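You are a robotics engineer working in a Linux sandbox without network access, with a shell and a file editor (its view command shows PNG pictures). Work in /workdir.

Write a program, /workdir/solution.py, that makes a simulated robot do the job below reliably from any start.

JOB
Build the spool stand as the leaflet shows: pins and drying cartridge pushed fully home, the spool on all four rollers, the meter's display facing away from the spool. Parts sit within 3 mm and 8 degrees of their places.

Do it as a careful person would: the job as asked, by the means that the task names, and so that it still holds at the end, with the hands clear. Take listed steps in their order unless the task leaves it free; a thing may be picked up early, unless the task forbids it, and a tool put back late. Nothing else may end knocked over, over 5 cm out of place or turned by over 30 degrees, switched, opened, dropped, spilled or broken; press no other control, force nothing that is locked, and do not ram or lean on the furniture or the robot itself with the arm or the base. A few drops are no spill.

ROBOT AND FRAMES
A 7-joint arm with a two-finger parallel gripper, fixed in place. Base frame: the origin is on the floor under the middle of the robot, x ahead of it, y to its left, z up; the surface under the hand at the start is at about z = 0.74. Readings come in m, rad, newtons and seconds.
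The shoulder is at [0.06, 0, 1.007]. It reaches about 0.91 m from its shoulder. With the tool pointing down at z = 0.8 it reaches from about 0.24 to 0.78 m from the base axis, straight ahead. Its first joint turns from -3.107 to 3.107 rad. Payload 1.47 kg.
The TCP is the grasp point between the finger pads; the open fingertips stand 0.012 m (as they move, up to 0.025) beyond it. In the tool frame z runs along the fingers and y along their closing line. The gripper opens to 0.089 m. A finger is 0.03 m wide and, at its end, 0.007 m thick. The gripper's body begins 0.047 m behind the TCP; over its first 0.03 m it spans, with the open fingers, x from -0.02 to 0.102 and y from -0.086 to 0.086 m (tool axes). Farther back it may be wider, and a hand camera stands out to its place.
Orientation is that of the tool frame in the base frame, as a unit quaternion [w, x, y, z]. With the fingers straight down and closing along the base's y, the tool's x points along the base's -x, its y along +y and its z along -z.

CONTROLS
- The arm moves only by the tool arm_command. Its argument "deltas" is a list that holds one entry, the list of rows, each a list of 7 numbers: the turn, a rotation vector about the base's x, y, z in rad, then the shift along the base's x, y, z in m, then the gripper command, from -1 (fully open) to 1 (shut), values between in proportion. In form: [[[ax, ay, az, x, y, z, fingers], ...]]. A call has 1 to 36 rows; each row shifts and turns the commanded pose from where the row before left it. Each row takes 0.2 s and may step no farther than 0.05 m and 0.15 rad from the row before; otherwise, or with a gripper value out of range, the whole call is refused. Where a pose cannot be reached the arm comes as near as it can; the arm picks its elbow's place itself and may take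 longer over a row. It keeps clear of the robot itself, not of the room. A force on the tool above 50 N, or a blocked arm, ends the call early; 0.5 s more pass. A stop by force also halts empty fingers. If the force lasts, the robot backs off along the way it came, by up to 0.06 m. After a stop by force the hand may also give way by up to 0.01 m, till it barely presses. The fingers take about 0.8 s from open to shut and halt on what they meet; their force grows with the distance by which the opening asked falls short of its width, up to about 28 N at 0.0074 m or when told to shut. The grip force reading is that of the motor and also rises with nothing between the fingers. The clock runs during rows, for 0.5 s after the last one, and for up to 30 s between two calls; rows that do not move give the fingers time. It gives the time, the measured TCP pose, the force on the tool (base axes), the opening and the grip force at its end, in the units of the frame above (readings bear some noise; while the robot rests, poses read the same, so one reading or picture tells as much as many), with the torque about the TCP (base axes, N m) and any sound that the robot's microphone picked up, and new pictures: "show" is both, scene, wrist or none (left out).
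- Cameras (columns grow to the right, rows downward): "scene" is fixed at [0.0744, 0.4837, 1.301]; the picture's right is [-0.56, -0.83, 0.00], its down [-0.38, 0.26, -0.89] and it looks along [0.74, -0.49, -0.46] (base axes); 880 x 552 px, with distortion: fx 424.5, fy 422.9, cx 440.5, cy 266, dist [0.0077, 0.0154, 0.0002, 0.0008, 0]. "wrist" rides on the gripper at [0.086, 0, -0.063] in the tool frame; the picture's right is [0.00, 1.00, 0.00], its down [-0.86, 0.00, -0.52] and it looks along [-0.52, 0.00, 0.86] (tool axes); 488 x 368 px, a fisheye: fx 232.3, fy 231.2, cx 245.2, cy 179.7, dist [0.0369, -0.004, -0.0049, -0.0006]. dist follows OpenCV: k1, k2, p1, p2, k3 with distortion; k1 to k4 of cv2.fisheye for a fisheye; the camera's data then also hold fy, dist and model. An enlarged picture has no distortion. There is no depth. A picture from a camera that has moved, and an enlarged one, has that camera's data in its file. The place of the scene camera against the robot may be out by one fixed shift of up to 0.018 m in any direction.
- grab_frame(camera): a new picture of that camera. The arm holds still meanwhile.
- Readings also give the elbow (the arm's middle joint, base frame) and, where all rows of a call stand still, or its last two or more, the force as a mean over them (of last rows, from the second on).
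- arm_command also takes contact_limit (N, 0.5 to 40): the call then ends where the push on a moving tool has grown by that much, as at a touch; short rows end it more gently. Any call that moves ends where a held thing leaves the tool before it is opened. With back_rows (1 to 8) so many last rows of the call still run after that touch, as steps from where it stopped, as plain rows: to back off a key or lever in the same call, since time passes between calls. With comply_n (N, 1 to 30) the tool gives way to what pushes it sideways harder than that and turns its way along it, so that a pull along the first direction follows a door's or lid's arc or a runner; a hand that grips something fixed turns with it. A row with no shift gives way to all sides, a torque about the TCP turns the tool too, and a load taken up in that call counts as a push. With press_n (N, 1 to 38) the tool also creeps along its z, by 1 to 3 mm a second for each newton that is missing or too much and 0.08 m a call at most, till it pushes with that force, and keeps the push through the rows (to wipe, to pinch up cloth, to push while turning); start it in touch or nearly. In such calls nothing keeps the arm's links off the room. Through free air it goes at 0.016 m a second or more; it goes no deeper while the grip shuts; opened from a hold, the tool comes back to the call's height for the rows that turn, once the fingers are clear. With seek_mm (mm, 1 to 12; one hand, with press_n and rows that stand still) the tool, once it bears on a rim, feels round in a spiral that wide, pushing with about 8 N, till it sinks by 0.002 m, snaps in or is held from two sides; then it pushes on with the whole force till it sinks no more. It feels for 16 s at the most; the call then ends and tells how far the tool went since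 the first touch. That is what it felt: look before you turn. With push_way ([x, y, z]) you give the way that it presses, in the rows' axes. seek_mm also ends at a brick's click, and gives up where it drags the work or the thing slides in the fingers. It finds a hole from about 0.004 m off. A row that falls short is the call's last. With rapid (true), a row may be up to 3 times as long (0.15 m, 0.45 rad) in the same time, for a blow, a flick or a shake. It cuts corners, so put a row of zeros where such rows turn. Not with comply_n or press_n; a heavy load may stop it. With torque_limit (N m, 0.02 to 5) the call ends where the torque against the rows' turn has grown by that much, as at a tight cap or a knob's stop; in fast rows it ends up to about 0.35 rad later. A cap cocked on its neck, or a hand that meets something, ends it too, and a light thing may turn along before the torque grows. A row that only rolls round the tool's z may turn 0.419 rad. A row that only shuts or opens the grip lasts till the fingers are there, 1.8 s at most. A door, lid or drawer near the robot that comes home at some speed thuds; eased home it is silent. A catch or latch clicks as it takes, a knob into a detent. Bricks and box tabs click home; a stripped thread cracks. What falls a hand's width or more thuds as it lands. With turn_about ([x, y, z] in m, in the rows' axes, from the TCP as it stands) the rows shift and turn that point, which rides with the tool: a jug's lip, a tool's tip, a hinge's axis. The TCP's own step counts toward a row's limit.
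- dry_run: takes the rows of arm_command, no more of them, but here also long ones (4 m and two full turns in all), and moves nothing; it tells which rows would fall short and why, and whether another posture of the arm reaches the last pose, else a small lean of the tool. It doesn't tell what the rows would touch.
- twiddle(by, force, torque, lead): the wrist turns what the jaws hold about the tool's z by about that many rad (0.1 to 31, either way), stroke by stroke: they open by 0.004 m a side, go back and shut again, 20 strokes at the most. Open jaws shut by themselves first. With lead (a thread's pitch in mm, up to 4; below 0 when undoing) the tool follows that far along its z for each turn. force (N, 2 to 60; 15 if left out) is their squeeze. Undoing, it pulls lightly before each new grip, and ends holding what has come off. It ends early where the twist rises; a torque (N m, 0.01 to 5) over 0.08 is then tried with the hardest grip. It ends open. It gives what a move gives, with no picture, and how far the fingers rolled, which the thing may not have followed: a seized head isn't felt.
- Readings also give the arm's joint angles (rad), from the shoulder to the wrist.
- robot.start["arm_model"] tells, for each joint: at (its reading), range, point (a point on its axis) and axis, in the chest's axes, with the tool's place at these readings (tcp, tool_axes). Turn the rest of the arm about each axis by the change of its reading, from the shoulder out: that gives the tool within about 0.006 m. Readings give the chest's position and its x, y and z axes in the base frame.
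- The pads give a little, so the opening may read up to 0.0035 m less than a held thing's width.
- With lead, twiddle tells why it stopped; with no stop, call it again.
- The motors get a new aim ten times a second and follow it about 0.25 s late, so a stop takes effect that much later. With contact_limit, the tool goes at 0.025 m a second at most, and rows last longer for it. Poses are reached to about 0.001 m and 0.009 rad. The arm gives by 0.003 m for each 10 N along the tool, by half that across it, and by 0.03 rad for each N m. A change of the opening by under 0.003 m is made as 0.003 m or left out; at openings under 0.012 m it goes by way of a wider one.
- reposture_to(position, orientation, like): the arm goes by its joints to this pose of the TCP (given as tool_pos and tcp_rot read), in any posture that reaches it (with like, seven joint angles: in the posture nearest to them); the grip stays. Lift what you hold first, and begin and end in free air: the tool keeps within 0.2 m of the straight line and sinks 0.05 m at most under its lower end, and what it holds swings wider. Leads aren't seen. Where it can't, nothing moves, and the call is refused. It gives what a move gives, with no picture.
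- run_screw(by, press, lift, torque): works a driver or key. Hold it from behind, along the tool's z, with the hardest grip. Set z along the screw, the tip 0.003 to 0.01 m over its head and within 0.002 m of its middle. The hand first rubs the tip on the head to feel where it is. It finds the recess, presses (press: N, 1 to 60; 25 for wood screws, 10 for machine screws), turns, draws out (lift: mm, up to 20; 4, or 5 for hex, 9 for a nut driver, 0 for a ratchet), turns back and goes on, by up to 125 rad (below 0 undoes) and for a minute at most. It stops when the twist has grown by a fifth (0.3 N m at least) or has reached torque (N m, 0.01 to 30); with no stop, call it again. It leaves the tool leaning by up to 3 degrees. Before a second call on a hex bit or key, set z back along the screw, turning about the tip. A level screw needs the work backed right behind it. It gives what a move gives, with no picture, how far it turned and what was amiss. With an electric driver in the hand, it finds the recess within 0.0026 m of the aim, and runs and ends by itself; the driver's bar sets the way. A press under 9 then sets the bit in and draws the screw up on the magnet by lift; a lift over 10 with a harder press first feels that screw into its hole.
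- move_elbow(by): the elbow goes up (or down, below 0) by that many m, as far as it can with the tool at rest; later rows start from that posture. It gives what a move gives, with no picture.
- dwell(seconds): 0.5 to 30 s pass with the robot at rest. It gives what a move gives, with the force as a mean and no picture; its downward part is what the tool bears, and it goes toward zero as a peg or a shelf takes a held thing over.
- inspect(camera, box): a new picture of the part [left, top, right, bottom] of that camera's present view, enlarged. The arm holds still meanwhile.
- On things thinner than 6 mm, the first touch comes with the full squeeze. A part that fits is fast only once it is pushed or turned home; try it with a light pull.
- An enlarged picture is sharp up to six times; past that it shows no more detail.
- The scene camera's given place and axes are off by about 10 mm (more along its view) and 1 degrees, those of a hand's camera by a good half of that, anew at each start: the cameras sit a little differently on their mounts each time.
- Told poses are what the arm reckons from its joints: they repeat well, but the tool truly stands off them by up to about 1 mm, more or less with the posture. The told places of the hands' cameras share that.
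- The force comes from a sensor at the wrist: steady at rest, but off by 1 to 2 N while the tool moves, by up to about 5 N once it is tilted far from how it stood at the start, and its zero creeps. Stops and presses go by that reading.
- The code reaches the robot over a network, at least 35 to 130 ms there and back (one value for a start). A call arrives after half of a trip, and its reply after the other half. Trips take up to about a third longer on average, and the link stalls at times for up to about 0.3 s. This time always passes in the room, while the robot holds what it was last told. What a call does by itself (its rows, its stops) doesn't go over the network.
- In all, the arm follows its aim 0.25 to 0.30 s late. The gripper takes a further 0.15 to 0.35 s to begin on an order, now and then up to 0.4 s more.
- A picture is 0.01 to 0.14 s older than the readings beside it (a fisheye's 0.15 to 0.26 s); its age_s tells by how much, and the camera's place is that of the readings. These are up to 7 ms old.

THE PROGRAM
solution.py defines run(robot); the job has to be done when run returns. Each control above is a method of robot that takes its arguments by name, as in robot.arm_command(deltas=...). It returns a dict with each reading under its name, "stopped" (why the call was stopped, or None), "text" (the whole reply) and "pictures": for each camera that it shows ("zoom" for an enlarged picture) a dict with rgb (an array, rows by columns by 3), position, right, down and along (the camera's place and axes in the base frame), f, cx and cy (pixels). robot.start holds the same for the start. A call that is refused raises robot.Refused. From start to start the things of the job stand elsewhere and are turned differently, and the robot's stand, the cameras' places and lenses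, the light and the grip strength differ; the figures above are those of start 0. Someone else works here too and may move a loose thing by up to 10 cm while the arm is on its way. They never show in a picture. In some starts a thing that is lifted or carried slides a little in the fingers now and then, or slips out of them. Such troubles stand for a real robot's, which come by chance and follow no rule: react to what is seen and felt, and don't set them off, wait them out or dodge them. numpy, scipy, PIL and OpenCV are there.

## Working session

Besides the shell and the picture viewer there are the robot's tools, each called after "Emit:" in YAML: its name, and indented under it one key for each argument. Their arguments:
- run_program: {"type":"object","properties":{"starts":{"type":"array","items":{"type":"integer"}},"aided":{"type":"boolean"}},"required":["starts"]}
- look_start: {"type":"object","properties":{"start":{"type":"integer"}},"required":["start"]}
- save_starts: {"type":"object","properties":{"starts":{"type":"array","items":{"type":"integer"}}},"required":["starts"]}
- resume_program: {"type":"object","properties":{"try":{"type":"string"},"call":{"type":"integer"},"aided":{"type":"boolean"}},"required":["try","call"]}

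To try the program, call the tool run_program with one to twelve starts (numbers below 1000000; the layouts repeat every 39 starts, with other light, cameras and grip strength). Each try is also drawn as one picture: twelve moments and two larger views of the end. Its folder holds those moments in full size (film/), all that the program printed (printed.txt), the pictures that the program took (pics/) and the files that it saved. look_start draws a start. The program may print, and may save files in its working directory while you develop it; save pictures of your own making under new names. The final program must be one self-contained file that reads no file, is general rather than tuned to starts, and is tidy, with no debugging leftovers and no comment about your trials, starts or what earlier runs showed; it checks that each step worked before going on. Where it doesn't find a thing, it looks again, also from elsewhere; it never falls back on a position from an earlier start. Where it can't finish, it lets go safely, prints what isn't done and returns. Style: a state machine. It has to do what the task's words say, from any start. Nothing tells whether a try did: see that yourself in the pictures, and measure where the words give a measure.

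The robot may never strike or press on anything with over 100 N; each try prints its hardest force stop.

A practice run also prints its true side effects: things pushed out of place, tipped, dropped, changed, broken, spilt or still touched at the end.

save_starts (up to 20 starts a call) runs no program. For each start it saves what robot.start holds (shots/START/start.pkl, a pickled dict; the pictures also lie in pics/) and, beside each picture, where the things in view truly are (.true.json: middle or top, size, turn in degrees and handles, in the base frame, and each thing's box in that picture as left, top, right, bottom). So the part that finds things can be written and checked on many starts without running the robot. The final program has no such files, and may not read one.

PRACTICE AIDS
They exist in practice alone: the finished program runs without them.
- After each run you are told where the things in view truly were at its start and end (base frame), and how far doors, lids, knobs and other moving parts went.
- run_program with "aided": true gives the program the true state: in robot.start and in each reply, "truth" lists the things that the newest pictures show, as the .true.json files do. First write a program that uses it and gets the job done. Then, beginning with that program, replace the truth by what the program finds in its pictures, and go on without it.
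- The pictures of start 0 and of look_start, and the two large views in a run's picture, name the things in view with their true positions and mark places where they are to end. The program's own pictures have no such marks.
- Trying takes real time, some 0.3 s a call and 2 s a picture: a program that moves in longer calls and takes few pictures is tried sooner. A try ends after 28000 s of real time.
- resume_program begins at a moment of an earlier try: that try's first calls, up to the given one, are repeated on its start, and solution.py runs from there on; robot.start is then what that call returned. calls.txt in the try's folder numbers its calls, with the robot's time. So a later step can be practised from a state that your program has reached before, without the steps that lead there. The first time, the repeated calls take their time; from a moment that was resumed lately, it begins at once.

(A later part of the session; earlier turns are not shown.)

```bash
cd /workdir && cat src/g_eyes.py src/d_arm.py
```

```text
# ---------------------------------------------------------------- looking

FAIR_FIT, GOOD_FIT, SURE_FIT = 0.7, 0.85, 1.2
CELL = 0.01
GRID = np.stack(np.meshgrid(*[np.arange(-110, 110) * CELL] * 2, [TABLE]), -1)[:, :, 0]


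class Eyes:
    """Takes pictures with the hand's camera."""

    def __init__(self, arm):
        self.arm = arm
        picture = arm.robot.start["pictures"]["wrist"]
        self.lens = Lens(picture)
        self.gain = table_gain(picture["rgb"], np.ones(3, np.float32))
        self.mount_error = np.eye(4)

    def view(self, picture):
        """The colour cast is taken from wide pictures only, as glare pales the table in close ones."""
        if picture.get("model") == "fisheye":
            gain = self.gain = table_gain(picture["rgb"], self.gain)
        else:
            green = table_gain(picture["rgb"], self.gain, 0.6 * TABLE_COLOUR[1] / self.gain[1])[1]
            gain = self.gain * green / self.gain[1]
        return View(picture, gain, self.mount_error, self.arm.reading)

    def frame(self):
        return self.view(self.arm.robot.grab_frame(camera="wrist")["pictures"]["wrist"])

    def zoom(self, point, radius):
        """An enlarged picture of what lies within a radius of a point."""
        there = apply(inv(self.arm.tool @ MOUNT @ self.mount_error), point)
        half = np.clip(self.lens.focal[0] * math.atan(radius / norm(there)), 24, self.lens.size[1] / 2 - 1)
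        middle = np.clip(self.lens.project(there), half, self.lens.size - half)
        window = [int(v) for v in (*(middle - half), *(middle + half))]
        return self.view(self.arm.robot.inspect(camera="wrist", box=window)["pictures"]["zoom"])

    def calibrate(self, views, base):
        """Finds how the camera sits on its mount from views of the base, which lies flat; gives the base's pose."""
        def misses(x):
            each = [change(told @ twist(x[:6]) @ there, level((*x[6:8], TABLE), x[8])) for told, there in seen]
            return np.r_[np.ravel(each / np.repeat([0.0005, 0.003], 3)), x[:6] / np.repeat([0.008, 0.015], 3)]

        for reach, depths in ((0.03, np.arange(-8, 9) * 0.004), (0.006, [0])):
            guesses = [[moved(T, view.camera[:3, 2] * depth) for T in fan(base, 1.5, 1.5) for depth in depths]
                       for view in views]
            fits = [best_fit([view], BASE, poses, spread(20, 3), reach, keep=4) for view, poses in zip(views, guesses)]
            seen = [(view.told, inv(view.camera) @ fit.T) for view, fit in zip(views, fits) if fit.score > GOOD_FIT]
            if len(seen) < 3:
                return None
            x = least_squares(misses, np.r_[np.zeros(6), base[:2, 3], heading(base[:3, 0])], loss="soft_l1").x
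            self.mount_error, base = twist(x[:6]), level((*x[6:8], TABLE), x[8])
            for view in views:
                view.mount(self.mount_error)
        return base if abs(misses(x)).max() < 6 else None


def viewpoint(point, yaw, tilt, distance):
    """The tool pose that aims the camera at a point from the side of yaw, the fingers tilted away from the robot."""
    rotation = turn(unit(np.cross(point, Z)) * tilt) @ hand_down(yaw)
    return pose(rotation, point - rotation @ (MOUNT[:3, 3] + distance * MOUNT[:3, 2]))


def facing(eye, T):
    """How squarely an eye sees the front or the back of the meter at T."""
    return abs(unit(apply(inv(T), eye))[1])


def settle_display(views, meter):
    """Turns the meter's pose round if its light display is on the other face; tells whether that can be seen."""
    view = max(views, key=lambda view: facing(view.eye, meter.T))
    side = np.sign(apply(inv(meter.T), view.eye)[1])
    face = np.array([(x, 7 * side, z) for x in range(-13, 14) for z in range(-5, 14)]) * MM
    grey = cv2.GaussianBlur(view.rgb.mean(2), (0, 0), 2 * view.blur) + 10
    dark, light = np.percentile(sample(grey, view.project(apply(meter.T, face))[None]), [20, 75])
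    if (light > 1.45 * dark) != (side < 0):
        meter.T = meter.T @ level((0, 0, 0), math.pi)
    return facing(view.eye, meter.T) > 0.35


def blobs(view, tones, height):
    """Patches of some colours: where each would be at a height over the table, and its area in square mm."""
    mask = (np.max([view.tone(tone) for tone in tones], axis=0) > 0.5).astype(np.uint8)
    if len(tones) > 1:
        mask = cv2.morphologyEx(mask, cv2.MORPH_CLOSE, np.ones((3, 3), np.uint8))
    _, _, stats, middles = cv2.connectedComponentsWithStats(mask)
    found = []
    for pixels, middle in zip(stats[1:, cv2.CC_STAT_AREA], middles[1:]):
        if pixels >= 8:
            point = view.on_level(middle, TABLE + height * MM)
            if norm(point[:2]) < 1.1:
                found.append((point, pixels / (view.scale(point) * MM) ** 2))
    return found


def chart(views):
    """A plan of the table's level: how much each cell has the table's colour, over the views that show it."""
    points = GRID.reshape(-1, 3)
    shown = np.array([view.shows(points) for view in views])
    shares = [sample(view.tone(MAT), view.project(GRID)).ravel() for view in views]
    return ((shown * shares).sum(0) / np.maximum(shown.sum(0), 1)).reshape(GRID.shape[:2]).astype(np.float32)


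def map_table(plan):
    """The table top's outline, and spots with nothing near them."""
    top = cv2.morphologyEx((plan > 0.5).astype(np.uint8), cv2.MORPH_OPEN, np.ones((3, 3), np.uint8))
    _, labels, stats, _ = cv2.connectedComponentsWithStats(top)
    top = labels == 1 + stats[1:, cv2.CC_STAT_AREA].argmax()
    bare = cv2.distanceTransform(top.astype(np.uint8), cv2.DIST_L2, 3) * CELL > 0.06
    return cv2.convexHull(GRID[top][:, :2].astype(np.float32)), list(GRID[::3, ::3][bare[::3, ::3]])


def find_leaflet(plan, inland):
    """The middle of the leaflet's lower edge: the table shows before it and to both sides, but not behind it."""
    edge = GRID[(cv2.dilate(plan, np.ones((3, 3))) > 0.7) & (cv2.erode(plan, np.ones((3, 3))) < 0.5)]
    edge = edge[[inland(point) > 0.05 for point in edge]]
    along = np.linspace(-0.2, 0.2, 21)
    marks = [(1, [(x, -0.012) for x in along]), (-1, [(x, 0.012) for x in along]),
             (-1, [(x, y) for x in along[2:-2:2] for y in (0.04, 0.08, 0.12)]),
             *((0.5, [(side * x, y) for x in (0.235, 0.255) for y in (0.015, 0.025)]) for side in (-1, 1))]
    best, leaflet = 1.0, None
    for yaw in np.radians(np.arange(0, 360, 2)):
        R = turn(Z * yaw)
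        spots = edge[edge @ R[:, 1] > 0.6 * norm(edge[:, :2], axis=1)]
        if len(spots):
            cells = (spots - GRID[0, 0])[:, None, :2] / CELL
            score = sum(weight * sample(plan, cells + np.array(offsets) @ R[:2, :2].T / CELL).mean(1)
                        for weight, offsets in marks)
            if score.max() > best:
                best, leaflet = score.max(), pose(R, spots[score.argmax()])
    return leaflet


def flat(T):
    return level((*T[:2, 3], TABLE), heading(T[:3, 0]))


def find_base(views, others):
    """The base's pose from wide pictures, or None."""
    patches = [(area, point, view) for view in views for point, area in blobs(view, [BLUE], 15) if area > 8000]
    if not patches:
        return None
    _, point, view = max(patches, key=lambda patch: patch[0])
    guesses = fan(level((*point[:2], TABLE)), 180, 6)
    fit = best_fit([view], BASE, guesses, spread([30, 30, 4], [0.5, 0.5, 5]), 0.04, others, keep=6)
    return flat(fit.T) if fit.score > 0.6 else None


def doubt(kind, T, shift, turns, axes=np.eye(3)):
    """The covariance of a part's pose; a round part is not let roll, as that can't be seen."""
    covariance = spread(shift, turns, axes)
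    if kind.is_round:
        keep = np.eye(6)
        keep[3:, 3:] -= 0.999 * np.outer(T[:3, 0], T[:3, 0])
        covariance = keep @ covariance @ keep
    return covariance


def refit(views, thing, others, reach):
    """Fits a loose part anew near where it is believed to be."""
    slack = ([8, 8, 0.5], [0.1, 0.1, 6]) if thing.settled else ([8, 8, 6], [8, 8, 8])
    return best_fit(views, thing.kind.shape, fan(thing.T, 8, 4), doubt(thing.kind, thing.T, *slack), reach,
                    others + thing.holder())


def tumble(views, kind, place, others):
    """Fits a part that leans on something, by trying it turned every way."""
    poses = [pose(R, place) for R in Rotation.random(300 if kind.is_round else 1500, random_state=0).as_matrix()]
    fits = [Fit(views, kind.shape, T, doubt(kind, T, 8, 8), others).slide(0.008) for T in poses]
    fits.sort(key=lambda fit: -fit.match)
    return [Thing(kind, fit.polish([3]).T) for fit in fits[:8]]


def identify(views, kind, point, floors, others):
    """The part near a point, in whichever way it rests on one of some levels; None if it isn't there."""
    ways = [(rest, floor) for floor in floors for rest in kind.rests] + [(kind.stored, TABLE)] * bool(kind.holder)
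    guesses = []
    for rest, floor in ways:
        place = views[0].on_level(views[0].project(point), floor + rest.height * MM)
        poses = [pose(turn(Z * yaw) @ rest.rotation, place) for yaw in np.radians(np.arange(0, rest.period, 12))]
        fits = [Fit(views, kind.shape, T, doubt(kind, T, [20, 20, 0.5], [1, 1, 10]), others) for T in poses]
        fits.sort(key=lambda fit: -fit.slide(0.012 + 0.35 * kind.shape.radius).match)
        guesses += [Thing(kind, fit.T, True, rest is kind.stored and bool(kind.holder)) for fit in fits[:2]]

    def rank(pair):
        sunk = apply(pair[0].T, kind.shape.hull)[:, 2].min() < TABLE - 0.003
        return sunk - pair[0].score - 0.1 * pair[1].settled

    def refits(things, reach):
        return [(refit(views, thing, others, reach), thing) for thing in things]

    found = sorted(refits(guesses, 0.005), key=rank)
    if found[0][0].score < SURE_FIT:
        found = sorted(found + refits([Thing(kind, fit.T) for fit, _ in found[:4]], 0.016), key=rank)
    if len(views) > 1 and found[0][0].sharp < 0.62 and found[0][0].colour > 0.5:
        found = sorted(found + refits(tumble(views, kind, found[0][0].T[:3, 3], others), 0.003), key=rank)
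    fit, thing = found[0]
    thing.T = fit.T
    if kind.holder and not thing.settled:
        thing.stored = abs(fit.T[2, 3] - TABLE - kind.stored.height * MM) < 0.005 and abs(fit.T[2, 0]) < 0.1
    return thing if fit.score > GOOD_FIT else None


# ---------------------------------------------------------------- the arm

WIDEST = 0.0888


class Chain:
    """The arm's joints, used with the elbow up and the wrist kept short of where it would flip over."""

    def __init__(self, start):
        model = start["arm_model"]
        chest = pose(np.array(start["chest axes"]).T, start["chest position"])
        self.zero, self.limits = np.array(model["at"]), np.array(model["range"])
        self.limits[4], self.limits[5, 0] = (-1.7, 1.7), 0.12
        self.points = apply(chest, model["point"])
        self.axes = np.array([unit(chest[:3, :3] @ axis) for axis in model["axis"]])
        self.tool = chest @ pose(turn(turn_of(np.array(model["tool_axes"]).T)), model["tcp"])
        self.shoulder = self.points[1]

    def forward(self, joints):
        """The tool's pose, a point on each joint's axis, and those axes."""
        T, points, axes = np.eye(4), np.zeros((7, 3)), np.zeros((7, 3))
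        for k, (point, axis, by) in enumerate(zip(self.points, self.axes, joints - self.zero)):
            points[k], axes[k] = apply(T, point), T[:3, :3] @ axis
            R = turn(axis * by)
            T = T @ pose(R, point - R @ point)
        return T @ self.tool, points, axes

    def bearing(self, point):
        return heading(point - self.shoulder)

    def within_reach(self, T):
        return norm(T[:3, 3] - 0.247 * T[:3, 2] - self.shoulder) < 0.725 and norm(T[:2, 3]) > 0.25

    def has_spare(self, joints, spare):
        """Whether all joints have some travel (rad) left, and the arm is short of being stretched out."""
        travel = np.minimum(joints - self.limits[:, 0], self.limits[:, 1] - joints).min()
        return travel > spare and norm(self.forward(joints)[1][4] - self.shoulder) < 0.647 - 0.06 * spare

    def solve(self, T, spare=0.15):
        """Joint angles that reach a tool pose with some travel to spare, or None."""
        if not self.within_reach(T):
            return None
        joints = np.array([self.bearing(T[:3, 3] - 0.15 * T[:3, 2]), 0.1, 0, 2.1, 0, 1.0, 0])
        here = self.forward(joints)[0]
        x = swing(T[:3, 2], here[:3, 2]) @ T[:3, 0]
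        joints[6] = math.atan2(x @ here[:3, 1], x @ here[:3, 0])
        free = [0, 1, 3, 4, 5, 6]
        for _ in range(25):
            here, points, axes = self.forward(joints)
            miss = change(here, T) * [1, 1, 1, 0.3, 0.3, 0.3]
            if norm(miss) < 1e-3:
                joints[6] = wrap(joints[6])
                return joints if self.has_spare(joints, spare) else None
            rates = np.c_[np.cross(axes, here[:3, 3] - points), 0.3 * axes][free]
            step = np.linalg.solve(rates @ rates.T + 1e-4 * np.eye(6), rates @ miss)
            joints[free] += step / max(1.0, abs(step).max() / 0.5)
        return None


class Arm:
    """Moves the tool through poses and keeps track of the pose that it was last sent to."""

    def __init__(self, robot):
        self.robot = robot
        self.chain = Chain(robot.start)
        self.reading = robot.start
        self.aim = self.tool
        self.fingers = -1.0

    @property
    def tool(self):
        w, x, y, z = self.reading["tcp_rot"]
        return pose(Rotation.from_quat([x, y, z, w]).as_matrix(), self.reading["tool_pos"])

    @property
    def joints(self):
        return np.array(self.reading["joint angles"])

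    @property
    def opening(self):
        return self.reading["opening"]

    def tangled(self, laden):
        """Whether the arm has left its working posture; a reversed shoulder can only be undone with an empty hand."""
        joints = self.joints
        return not 0 < joints[5] < 2.1 or abs(joints[4]) > 2.2 or (abs(joints[2]) > 1.5 and not laden)

    def send(self, poses, **options):
        """Runs a row to each of the poses; tells whether all of them ran."""
        for first in range(0, len(poses), 36):
            path, rows = [self.aim], []
            for T in poses[first:first + 36]:
                step = np.round(change(path[-1], T), 4)
                path.append(nudged(path[-1], step))
                rows.append([*step[3:].tolist(), *step[:3].tolist(), self.fingers])
            self.reading = self.robot.arm_command(deltas=[rows], **options)
            if self.reading["stopped"]:
                self.aim = self.nearest(path)
                return False
            if not near(self.tool, path[-1], 0.006, 0.05):
                self.aim = self.tool
                return False
            self.aim = path[-1]
        return True

    def nearest(self, path):
        tool = self.tool
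        poses = path[:1] + [T for a, b in zip(path, path[1:]) for T in between(a, b, apart(a, b)[0] / 10 + 1e-5, 0.01)]
        return min(poses, key=lambda T: norm(change(T, tool) * [1, 1, 1, 0.1, 0.1, 0.1]))

    def move(self, *goals, step=0.04, **options):
        poses = [T for a, b in zip((self.aim, *goals), goals) for T in between(a, b, step)]
        return self.send(poses + poses[-1:], **options)

    def seek(self, way, force, width):
        """Presses along a direction and feels round for the opening."""
        self.send([self.aim] * 3, press_n=force, seek_mm=width, push_way=way.tolist())
        self.aim = self.tool

    def shift(self, way, **options):
        return self.move(moved(self.aim, way), **options)

    def set_opening(self, width):
        self.fingers = float(np.clip(1 - 2 * width / WIDEST, -1, 1))
        self.send([self.aim])

    def squeeze(self, width):
        """Closes on something of a known width, no harder than it takes to hold it firmly."""
        for by in (0.0033, 0.0065):
            self.set_opening(width - by)
            if self.reading["grip_force"] > 13:
                break

    def unwind(self, most):
        """Rolls the hand back by the last joint, by so much at most."""
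        self.move(self.aim @ pose(turn(Z * np.clip(-self.joints[6], -most, most))))

    def rise(self, towards):
        """Goes straight up, and then into the working posture, high over the table on the side of a point."""
        self.shift(Z * max(0, 1.05 - self.aim[2, 3]))
        T = viewpoint(outward(towards) * 0.47 + Z * TABLE, heading(towards), 0.54, 0.46)
        x, y, z, w = Rotation.from_matrix(T[:3, :3]).as_quat().tolist()
        goal = dict(position=T[:3, 3].tolist(), orientation=[w, x, y, z], like=self.chain.solve(T).tolist())
        for radius in (0.45, 0.52, 0.4):
            try:
                self.reading = self.robot.reposture_to(**goal)
                self.aim = self.tool
                return
            except self.robot.Refused:
                self.move(pose(self.aim[:3, :3], outward(self.aim[:3, 3]) * radius + Z * 1.08))
                self.unwind(1.5)
                self.raise_elbow()

    def raise_elbow(self):
        """Brings the elbow back up if it has swung to one side."""
        shoulder, wrist = self.chain.shoulder, self.chain.forward(self.joints)[1][4]
        line = unit(wrist - shoulder)
        if abs(unit(np.cross(line, self.reading["elbow"] - shoulder)) @ unit(Z - line * line[2])) > 0.28:
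            self.reading = self.robot.move_elbow(by=0.3)
            self.aim = self.tool
```

```bash
cd /workdir && cat src/a_geometry.py src/c_vision.py; cat dev/ed.py; cat dev/t75.py
```

```text
"""Builds the spool stand of the leaflet: rollers, pins, guide, meter, spool, cartridge."""
import copy
import functools
import itertools
import math
from collections import Counter, namedtuple

import cv2
import numpy as np
from scipy.optimize import least_squares
from scipy.spatial import ConvexHull
from scipy.spatial.transform import Rotation

MM = 1e-3
TABLE = 0.74
X, Y, Z = np.eye(3)
norm = np.linalg.norm
inv = np.linalg.inv


# ---------------------------------------------------------------- poses

def pose(rotation=None, place=(0, 0, 0)):
    T = np.eye(4)
    T[:3, 3] = place
    if rotation is not None:
        T[:3, :3] = rotation
    return T


def turn(vector):
    return cv2.Rodrigues(np.array(vector, float))[0]


def turn_of(rotation):
    return Rotation.from_matrix(rotation).as_rotvec()


def twist(x):
    return pose(turn(x[3:]), x[:3])


def level(place, yaw=0.0):
    return pose(turn(Z * yaw), place)


def apply(T, points):
    return np.asarray(points) @ T[:3, :3].T + T[:3, 3]


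def moved(T, shift):
    return pose(T[:3, :3], T[:3, 3] + shift)


def nudged(T, x):
    """T shifted by x[:3] and turned by x[3:] about its own origin, in the outer axes."""
    return pose(turn(x[3:]) @ T[:3, :3], T[:3, 3] + x[:3])


def change(A, B):
    """The nudge that takes A to B."""
    return np.r_[B[:3, 3] - A[:3, 3], turn_of(B[:3, :3] @ A[:3, :3].T)]


def unit(v):
    return v / max(norm(v), 1e-12)


def angle(a, b):
    return math.acos(np.clip(unit(a) @ unit(b), -1, 1))


def wrap(a):
    return (a + math.pi) % (2 * math.pi) - math.pi


def heading(v):
    return math.atan2(v[1], v[0])


def swing(a, b):
    """The smallest rotation that takes direction a to direction b."""
    return turn(unit(np.cross(a, b)) * angle(a, b))


def apart(A, B):
    """Distance and angle between two poses."""
    way = change(A, B)
    return norm(way[:3]), norm(way[3:])


def near(A, B, distance, turned):
    return bool((np.array(apart(A, B)) < (distance, turned)).all())


def outward(point):
    """The level direction away from the robot at a point."""
    return unit(point * [1, 1, 0])


def between(A, B, step, spin=0.14):
    """Evenly spaced poses from just after A up to B."""
    way = change(A, B)
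    count = max(1, math.ceil(norm(way[:3]) / step), math.ceil(norm(way[3:]) / spin))
    return [nudged(A, way * (k + 1) / count) for k in range(count)]


def hand_down(yaw):
    """Fingers straight down, the camera on the side that yaw points to."""
    return turn(Z * yaw) @ np.diag([1.0, -1.0, -1.0])


# ---------------------------------------------------------------- pictures

MOUNT = pose(turn(Y * -0.54324) @ turn(Z * math.pi / 2), (0.08613, 0, -0.06374))
TABLE_COLOUR = np.array([115, 140, 112], np.float32)
HUES = {BLUE: (207, 22, 0.30), ORANGE: (18, 10, 0.48), YELLOW: (44, 12, 0.42),
        GREEN: (118, 20, 0.38), RED: (-2, 10, 0.36)}


def ramp(x, middle, width):
    return np.clip((x - middle) / width + 0.5, 0, 1)


def table_gain(rgb, otherwise, darkest=0):
    """Channel gains that bring the table top to its usual colour, whatever the light."""
    smooth = cv2.GaussianBlur(rgb.astype(np.float32), (0, 0), 1.5)
    r, g, b = smooth.transpose(2, 0, 1)
    table = (g * g > 1.19 * r * b) & (g > 0.9 * r) & (g < 1.6 * r) & (g > max(darkest, 0.35 * np.percentile(g, 90)))
    return TABLE_COLOUR / np.median(smooth[table], axis=0) if table.mean() > 0.06 else otherwise


def sample(image, pixels):
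    pixels = pixels.astype(np.float32)
    return cv2.remap(image, pixels[..., 0], pixels[..., 1], cv2.INTER_LINEAR, borderMode=cv2.BORDER_REPLICATE)


class Lens:
    """A camera's way of drawing points into pixels."""

    def __init__(self, picture):
        self.focal = np.array([picture["f"], picture.get("fy", picture["f"])])
        self.centre = np.array([picture["cx"], picture["cy"]])
        self.size = np.array(picture["rgb"].shape[1::-1])
        self.fisheye = picture.get("model") == "fisheye"
        self.dist = np.asarray(picture.get("dist", np.zeros(5)), float)

    def project(self, points):
        xy = points[..., :2] / np.maximum(points[..., 2:], 1e-3)
        r = np.maximum(norm(xy, axis=-1, keepdims=True), 1e-9)
        k = self.dist
        if self.fisheye:
            a = np.arctan(r)
            xy = xy / r * a * (1 + k[0] * a ** 2 + k[1] * a ** 4 + k[2] * a ** 6 + k[3] * a ** 8)
        else:
            xy = xy * (1 + k[0] * r ** 2 + k[1] * r ** 4)
        return xy * self.focal + self.centre

    def ray(self, pixel):
        want = (np.asarray(pixel, float) - self.centre) / self.focal
        xy = want.copy()
        for _ in range(25):
            xy += want - (self.project(np.r_[xy, 1]) - self.centre) / self.focal
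        return unit(np.r_[xy, 1])

    def shows(self, pixels, border=5):
        inside = ((pixels > border) & (pixels < self.size - border)).all(-1)
        if self.fisheye:
            inside &= norm((pixels - self.centre) / self.focal, axis=-1) < 1.05
        return inside


class View:
    """A picture, where its camera stood, and the things that may hide a part in it; a dark one is smoothed more."""

    def __init__(self, picture, gain, mount_error=np.eye(4), reading=None):
        axes = Rotation.from_matrix(np.c_[picture["right"], picture["down"], picture["along"]]).as_matrix()
        self.told, self.hand = pose(axes, picture["position"]), []
        if reading:
            self.tool = pose(axes @ MOUNT[:3, :3].T, reading["tool_pos"])
            self.told = self.tool @ MOUNT
            self.hand = [(hand_shapes(round(reading["opening"] / MM)).seen, self.tool)]
        self.mount(mount_error)
        self.lens = Lens(picture)
        self.rgb = (picture["rgb"] * gain).astype(np.float32)
        self.blur = 0.6 * math.sqrt(max(gain.mean(), 1.36))
        self.soft = cv2.GaussianBlur(np.sqrt(self.rgb) * 16, (0, 0), self.blur)
        self.maps = {}

    def mount(self, error):
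        self.camera = self.told @ error
        self.eye = self.camera[:3, 3]

    def project(self, points):
        return self.lens.project((points - self.eye) @ self.camera[:3, :3])

    def on_level(self, pixel, z):
        ray = self.camera[:3, :3] @ self.lens.ray(pixel)
        return self.eye + ray * (z - self.eye[2]) / min(ray[2], -1e-3)

    def covered(self, points, solids):
        """Which points lie behind one of some shapes."""
        covered = np.zeros(len(points), bool)
        for shape, T in solids:
            covered |= shape.crosses(apply(inv(T), points), apply(inv(T), self.eye), grow=2 * MM)
        return covered

    def shows(self, points, others=()):
        """Which points lie in the picture, hidden neither by the hand nor by other shapes."""
        ahead = (points - self.eye) @ self.camera[:3, 2] > 0
        return self.lens.shows(self.project(points)) & ahead & ~self.covered(points, [*self.hand, *others])

    def scale(self, point):
        """Pixels to the metre at a point."""
        across = self.camera[:3, :2].T * MM
        return norm(self.project(point + across) - self.project(point), axis=1).mean() / MM

    def tone(self, tone):
        """For each pixel, from 0 to 1, how well it has that colour."""
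        if "hsv" not in self.maps:
            smooth = cv2.GaussianBlur(self.rgb, (0, 0), self.blur) / 255
            self.maps["hsv"] = cv2.cvtColor(smooth, cv2.COLOR_RGB2HSV).transpose(2, 0, 1)
        if tone not in self.maps:
            hue, saturation, value = self.maps["hsv"]
            if tone in (BLACK, DARK):
                share = ramp(-value, -0.28 if tone == BLACK else -0.36, 0.1) * ramp(-saturation * value, -0.06, 0.03)
            elif tone == WHITE:
                warm = ramp(-abs(hue - 45), -30, 16) * ramp(value, 0.56, 0.12)
                shaded = np.maximum(ramp(-saturation, -0.11, 0.05),
                                    ramp(-saturation, -0.22, 0.05) * ramp(-abs(hue - 55), -32, 10))
                share = np.maximum(warm, 0.45 * shaded * ramp(value, 0.2, 0.1))
            elif tone == PALE:
                around = cv2.medianBlur(np.clip(value * 255, 140, 255).astype(np.uint8), 51) / 255
                share = ramp(value / around, 1.17, 0.1) * ramp(-saturation, -0.17, 0.05)
            elif tone == MAT:
                share = ramp(-abs(hue - 120), -26, 10) * ramp(-abs(saturation - 0.22), -0.14, 0.04)
            else:
                middle, spread, least = HUES[tone]
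                off = abs((hue - middle + 180) % 360 - 180)
                share = ramp(-off, -spread, 6) * ramp(saturation, least, 0.16) * ramp(saturation * value, 0.055, 0.03)
            self.maps[tone] = share.astype(np.float32)
        return self.maps[tone]

    def reduced(self, tone, cell):
        """A colour map, or with tone None the edges' doubled directions, in cells of that many pixels."""
        if (tone, cell) not in self.maps:
            full = self.soft if tone is None else self.tone(tone)
            small = cv2.resize(full, None, fx=1 / cell, fy=1 / cell, interpolation=cv2.INTER_AREA)
            if tone is None:
                gx, gy = (cv2.Sobel(small, cv2.CV_32F, *d) / 8 for d in ((1, 0), (0, 1)))
                energy = (gx * gx + gy * gy).sum(2)
                small = np.dstack([(gx * gx - gy * gy).sum(2), 2 * (gx * gy).sum(2)]) / (energy + 60)[..., None]
            self.maps[tone, cell] = small
        return self.maps[tone, cell]


# ---------------------------------------------------------------- fitting shapes to pictures

class Outline:
    """The edges of a shape that a view shows, as pixels with outward normals."""

    def __init__(self, view, shape, T, others=(), most=700):
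        eye = apply(inv(T), view.eye)
        ray = eye - shape.points
        front0, front1 = (ray * shape.side0).sum(1) > 0, (ray * shape.side1).sum(1) > 0
        rim = front0 != front1
        i = np.flatnonzero(rim | (shape.sharp & front0 & front1))
        self.thinned = max(1.0, len(i) / (2 * most))
        i = i[np.arange(0, len(i), self.thinned).astype(int)]
        i = i[~shape.crosses(shape.points[i], eye)]
        whole = max(shape.length[i].sum(), 1e-9)
        i = i[view.lens.shows(view.project(apply(T, shape.points[i])))]
        for other, place in list(others) + view.hand:
            to_other = inv(place) @ T
            grow = -1e-4 if other is shape else 3e-4
            i = i[~other.crosses(apply(to_other, shape.points[i]), apply(to_other, eye), 0.01, grow)]
        self.seen = shape.length[i].sum() / whole
        self.points, self.rim, self.tone = shape.points[i], rim[i], shape.tone[i]
        self.pixels = view.project(apply(T, self.points))
        along = view.project(apply(T, self.points + 1e-4 * shape.along[i])) - self.pixels
        stretch = np.maximum(norm(along, axis=1), 1e-9)
        self.weight = stretch / 1e-4 * shape.length[i] * self.thinned
        out = np.cross(shape.along[i], ray[i])
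        out *= (np.sign((out * (shape.side0 + shape.side1)[i]).sum(1)) / np.maximum(norm(out, axis=1), 1e-12))[:, None]
        normal = along[:, ::-1] * [1, -1] / stretch[:, None]
        outward = view.project(apply(T, self.points + 1e-4 * out)) - self.pixels
        self.normals = normal * np.where((normal * outward).sum(1) < 0, -1, 1)[:, None]
        self.outer = self.rim & (self.tone != PLAIN)
        for tone in set(self.tone[self.outer]):
            j = np.flatnonzero(self.outer & (self.tone == tone))
            self.outer[j] = ~shape.crosses(self.points[j] + 8e-4 * out[j], eye, -2.0, tone=tone)

    def __len__(self):
        return len(self.points)


def best_shift(view, outline, reach):
    """The shift in pixels that lays an outline best on the picture's edges and colours, and its score."""
    cell = 1 if reach <= 14 else 2 ** math.ceil(math.log2(reach / 14))
    steps = np.arange(-math.ceil(reach / cell), math.ceil(reach / cell) + 1)
    shifts = np.stack(np.meshgrid(steps, steps), -1).reshape(1, -1, 2)
    every = slice(None, None, 1 + len(outline) // 300)
    at = ((outline.pixels[every] + 0.5) / cell - 0.5)[:, None] + shifts
    normals, outer, tones = outline.normals[every], outline.outer[every], outline.tone[every]
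    weight = outline.weight[every] * np.where(outline.rim[every], 1, 0.5)
    doubled = np.c_[normals[:, 0] ** 2 - normals[:, 1] ** 2, 2 * normals[:, 0] * normals[:, 1]]
    score = weight @ (sample(view.reduced(None, cell), at) * doubled[:, None]).sum(2) / weight.sum()
    for tone in set(tones[outer]):
        j = outer & (tones == tone)
        colour, aside = view.reduced(tone, cell), 1.5 * normals[j][:, None]
        score += weight[j] @ (sample(colour, at[j] - aside) - sample(colour, at[j] + aside)) / weight[outer].sum()
    k = np.argmax(score - 0.05 * (norm(shifts[0], axis=1) * cell / reach) ** 2)
    return shifts[0, k] * cell, score[k]


def edge_offsets(view, outline, reach):
    """Along each normal, the way to the likeliest edge, and that edge's strength."""
    steps = np.arange(-reach - 1, reach + 1.01, 0.5)
    across = outline.normals[:, None] * steps[None, :, None]
    along = outline.normals[:, ::-1] * [1, -1]
    profile = sum(sample(view.soft, (outline.pixels + d * along)[:, None] + across) for d in (-1.5, 0, 1.5)) / 3
    slope = norm(profile[:, 2:] - profile[:, :-2], axis=2)
    before, middle, after, steps = slope[:, :-2], slope[:, 1:-1], slope[:, 2:], steps[2:-2]
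    peak = (middle >= before) & (middle > after) & (middle > 1.5)
    liking = np.where(peak, np.sqrt(middle) * np.exp(-(steps / reach) ** 2), 0)
    rows, k = np.arange(len(outline)), liking.argmax(1)
    fine = 0.25 * ((before - after) / np.minimum(before - 2 * middle + after, -1e-6))[rows, k]
    found = liking[rows, k] > 0
    return np.where(found, steps[k] + fine, reach), np.where(found, middle[rows, k], 0)


def pixel_rates(view, points, T):
    """How the points' pixels move with each of the six nudges of T."""
    here = view.project(apply(T, points))
    return np.stack([view.project(apply(nudged(T, 1e-5 * e), points)) - here for e in np.eye(6)], -1) / 1e-5


def spread(shift, turns, axes=np.eye(3)):
    """Covariance of a pose from its deviations along (mm) and about (degrees) the given axes."""
    sigma = np.r_[np.ones(3) * shift * MM, np.radians(np.ones(3) * turns)]
    both = np.kron(np.eye(2), axes)
    return both @ np.diag(sigma ** 2) @ both.T


class Fit:
    """A shape laid onto its edges in some views, starting from a pose known as well as the covariance says."""

    def __init__(self, views, shape, T, covariance, others=()):
        self.views, self.shape, self.others = views, shape, others
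        self.T, self.guess, self.prior = T, T, inv(covariance)
        self.match = self.sharp = self.colour = self.score = self.seen = 0.0

    def outlines(self, most=700):
        both = [(view, Outline(view, self.shape, self.T, self.others, most)) for view in self.views]
        return [(view, outline) for view, outline in both if len(outline) > 8]

    def step(self, matrix, vector):
        self.T = nudged(self.T, np.linalg.solve(matrix + self.prior, vector + self.prior @ change(self.T, self.guess)))

    def slide(self, reach):
        """Shifts the shape, without turning it, to the best place within reach."""
        while reach:
            matrix, vector, matches = np.zeros((6, 6)), np.zeros(6), []
            for view, outline in self.outlines(300):
                middle = outline.points.mean(0)
                shift, match = best_shift(view, outline, max(3.0, reach * view.scale(apply(self.T, middle))))
                rates = pixel_rates(view, middle, self.T) * [1, 1, 1, 0, 0, 0]
                matrix += rates.T @ rates
                vector += rates.T @ shift
                matches.append(match * min(1.0, 2 * outline.seen))
            self.match = np.mean(matches) if matches else 0.0
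            self.step(matrix, vector)
            reach = reach / 4 if reach > 8 * MM else 0
        return self

    def polish(self, first=()):
        """Draws the shape's edges onto those of the pictures, looking less far (mm) each round."""
        for reach in (*first, 2.0, 1.4, 1.0, 0.7, 0.5, 0.4, 0.4):
            matrix, vector = np.zeros((6, 6)), np.zeros(6)
            for view, outline in self.outlines():
                reach_px = max(1.5, round(2 * reach * MM * view.scale(apply(self.T, self.shape.middle))) / 2)
                offset, strength = edge_offsets(view, outline, reach_px)
                rates = (pixel_rates(view, outline.points, self.T) * outline.normals[:, :, None]).sum(1)
                weight = outline.weight * np.minimum(strength / 8, 1) * np.where(outline.rim, 0.02, 0.01)
                left = offset
                for width in (1.0, 0.6, 0.4):
                    robust = weight / (1 + (left / (width * reach_px)) ** 2) ** 2
                    part, pull = rates.T @ (rates * robust[:, None]), rates.T @ (robust * offset)
                    trial = np.linalg.solve(part + self.prior, pull + self.prior @ change(self.T, self.guess))
                    left = offset - rates @ trial
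                matrix += part
                vector += pull
            self.step(matrix, vector)
        return self.judge()

    def judge(self):
        """Shares of the rim that lie on an edge (sharp) and have the right colour inside (colour).

        Deep shadow tells little about a colour, so it counts less.
        """
        sharp, colour, rim, outer, self.seen = 0.0, 0.0, 1e-9, 1e-9, 0.0
        for view, outline in self.outlines():
            scale = view.scale(apply(self.T, self.shape.middle))
            close = max(0.9, 0.3 * MM * scale)
            offset, strength = edge_offsets(view, outline, round(4 * close) / 2)
            weight = outline.weight * np.where(outline.rim, 1, 0.3)
            sharp += weight @ ((abs(offset) < close) * np.minimum(strength / 5, 1))
            rim += weight.sum()
            for tone in set(outline.tone[outline.outer]):
                j = outline.outer & (outline.tone == tone)
                inside = outline.pixels[j] - outline.normals[j] * max(1.5, 0.7 * MM * scale)
                share, black = (sample(view.tone(each), inside[:, None])[:, 0] for each in (tone, BLACK))
                colour += outline.weight[j] @ share
                outer += outline.weight[j] @ (1 - 0.7 * (tone in HUES) * black * (1 - share))
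            self.seen = max(self.seen, outline.seen)
        self.sharp, self.colour = sharp / rim, colour / outer
        self.score = self.sharp + 0.5 * self.colour
        return self


def best_fit(views, shape, guesses, covariance, reach, others=(), keep=3):
    """Slides each guess into place, polishes the likeliest few, and gives the best of them."""
    fits = sorted((Fit(views, shape, T, covariance, others).slide(reach) for T in guesses), key=lambda f: -f.match)
    first = (4, 3) if reach > 0.015 else ()
    return max((fit.polish(first) for fit in fits[:keep]), key=lambda fit: fit.score)


def fan(T, half, step, axis=Z, pivot=np.zeros(3)):
    """T turned in steps (degrees) to both sides, about an axis that passes its origin at an offset."""
    turns = np.radians(np.arange(-half, half + 1e-6, step))[:, None] * axis
    return [nudged(T, np.r_[pivot - turn(by) @ pivot, by]) for by in turns]


def sub(p,a,b):
    p='/workdir/'+p; s=open(p).read(); assert a in s,(p,a); open(p,'w').write(s.replace(a,b))
def cut(p,a,b,new):
    p='/workdir/'+p; s=open(p).read(); i=s.index(a); j=s.index(b,i) if b else len(s); open(p,'w').write(s[:i]+new+s[j:])
A,B,C,D,E,F,G,H=['src/'+n+'.py' for n in 'a_geometry b_shapes c_vision d_arm e_parts f_world g_eyes h_job'.split()]
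from rv import *
import os,core
class J(Job):
    def __init__(s,w,step,held): s.world,s.step,s.held=w,step,held
def regain(R,i):
    c,n,p,g,m,r=R.L[i]; p=dict(p); p['rgb']=cv2.imdecode(p['rgb'],1)
    wide=[e[3] for e in R.L[:i] if e[2].get('model')=='fisheye'][-1]
    if p.get('model')!='fisheye': g=wide*table_gain(p['rgb'],wide,.6*140/wide[1])[1]/wide[1]
    return View(p,g,m,r),g[1]/wide[1]
def sighted(w,view,sags,lip):
    step=STEPS[-1]; kind,goal=step.kind,w.goal(step); way=goal[:3,0]
    guesses=[moved(goal,-way*s) for s in np.arange(0,kind.entry,.006)]
    side=unit(np.cross(way,Z)); out=list(guesses)
    for T in guesses:
        short=(goal-T)[:3,3]@way
        for sag in sags(short):
            pivot=(apply(goal,[-.0105,0,-.025])-T[:3,3])*lip
            out.append(nudged(T,np.r_[pivot-turn(side*sag)@pivot,side*sag]))
    fit=best_fit([view],kind.shape,out,doubt(kind,goal,[4,1,1],1.5,goal[:3,:3]),.004,w.built(step),keep=2+len(out)//7)
    return fit,(goal-fit.T)[:3,3]@way*1e3
if __name__=='__main__':
  for run,ks in (('047_start401',(262,266)),('047_start408',(228,231,234,248,254))):
    R=Run(run); w,s=snap(run,422 if '401' in run else 382,'check'); ims=[]
    for k in ks:
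        v,_=regain(R,R.idx(k)); j=J(w,STEPS[-1],None); j.sight_seat(v)
        for sags,lip in ((lambda s:(.05,.1),0),(lambda s:(.05,.1,.15,.2,.25),1)):
            f,short=sighted(w,v,sags,lip); print(run,k,lip,show(f.T),'short %.1f s%.2f c%.2f'%(short,f.sharp,f.colour))
```

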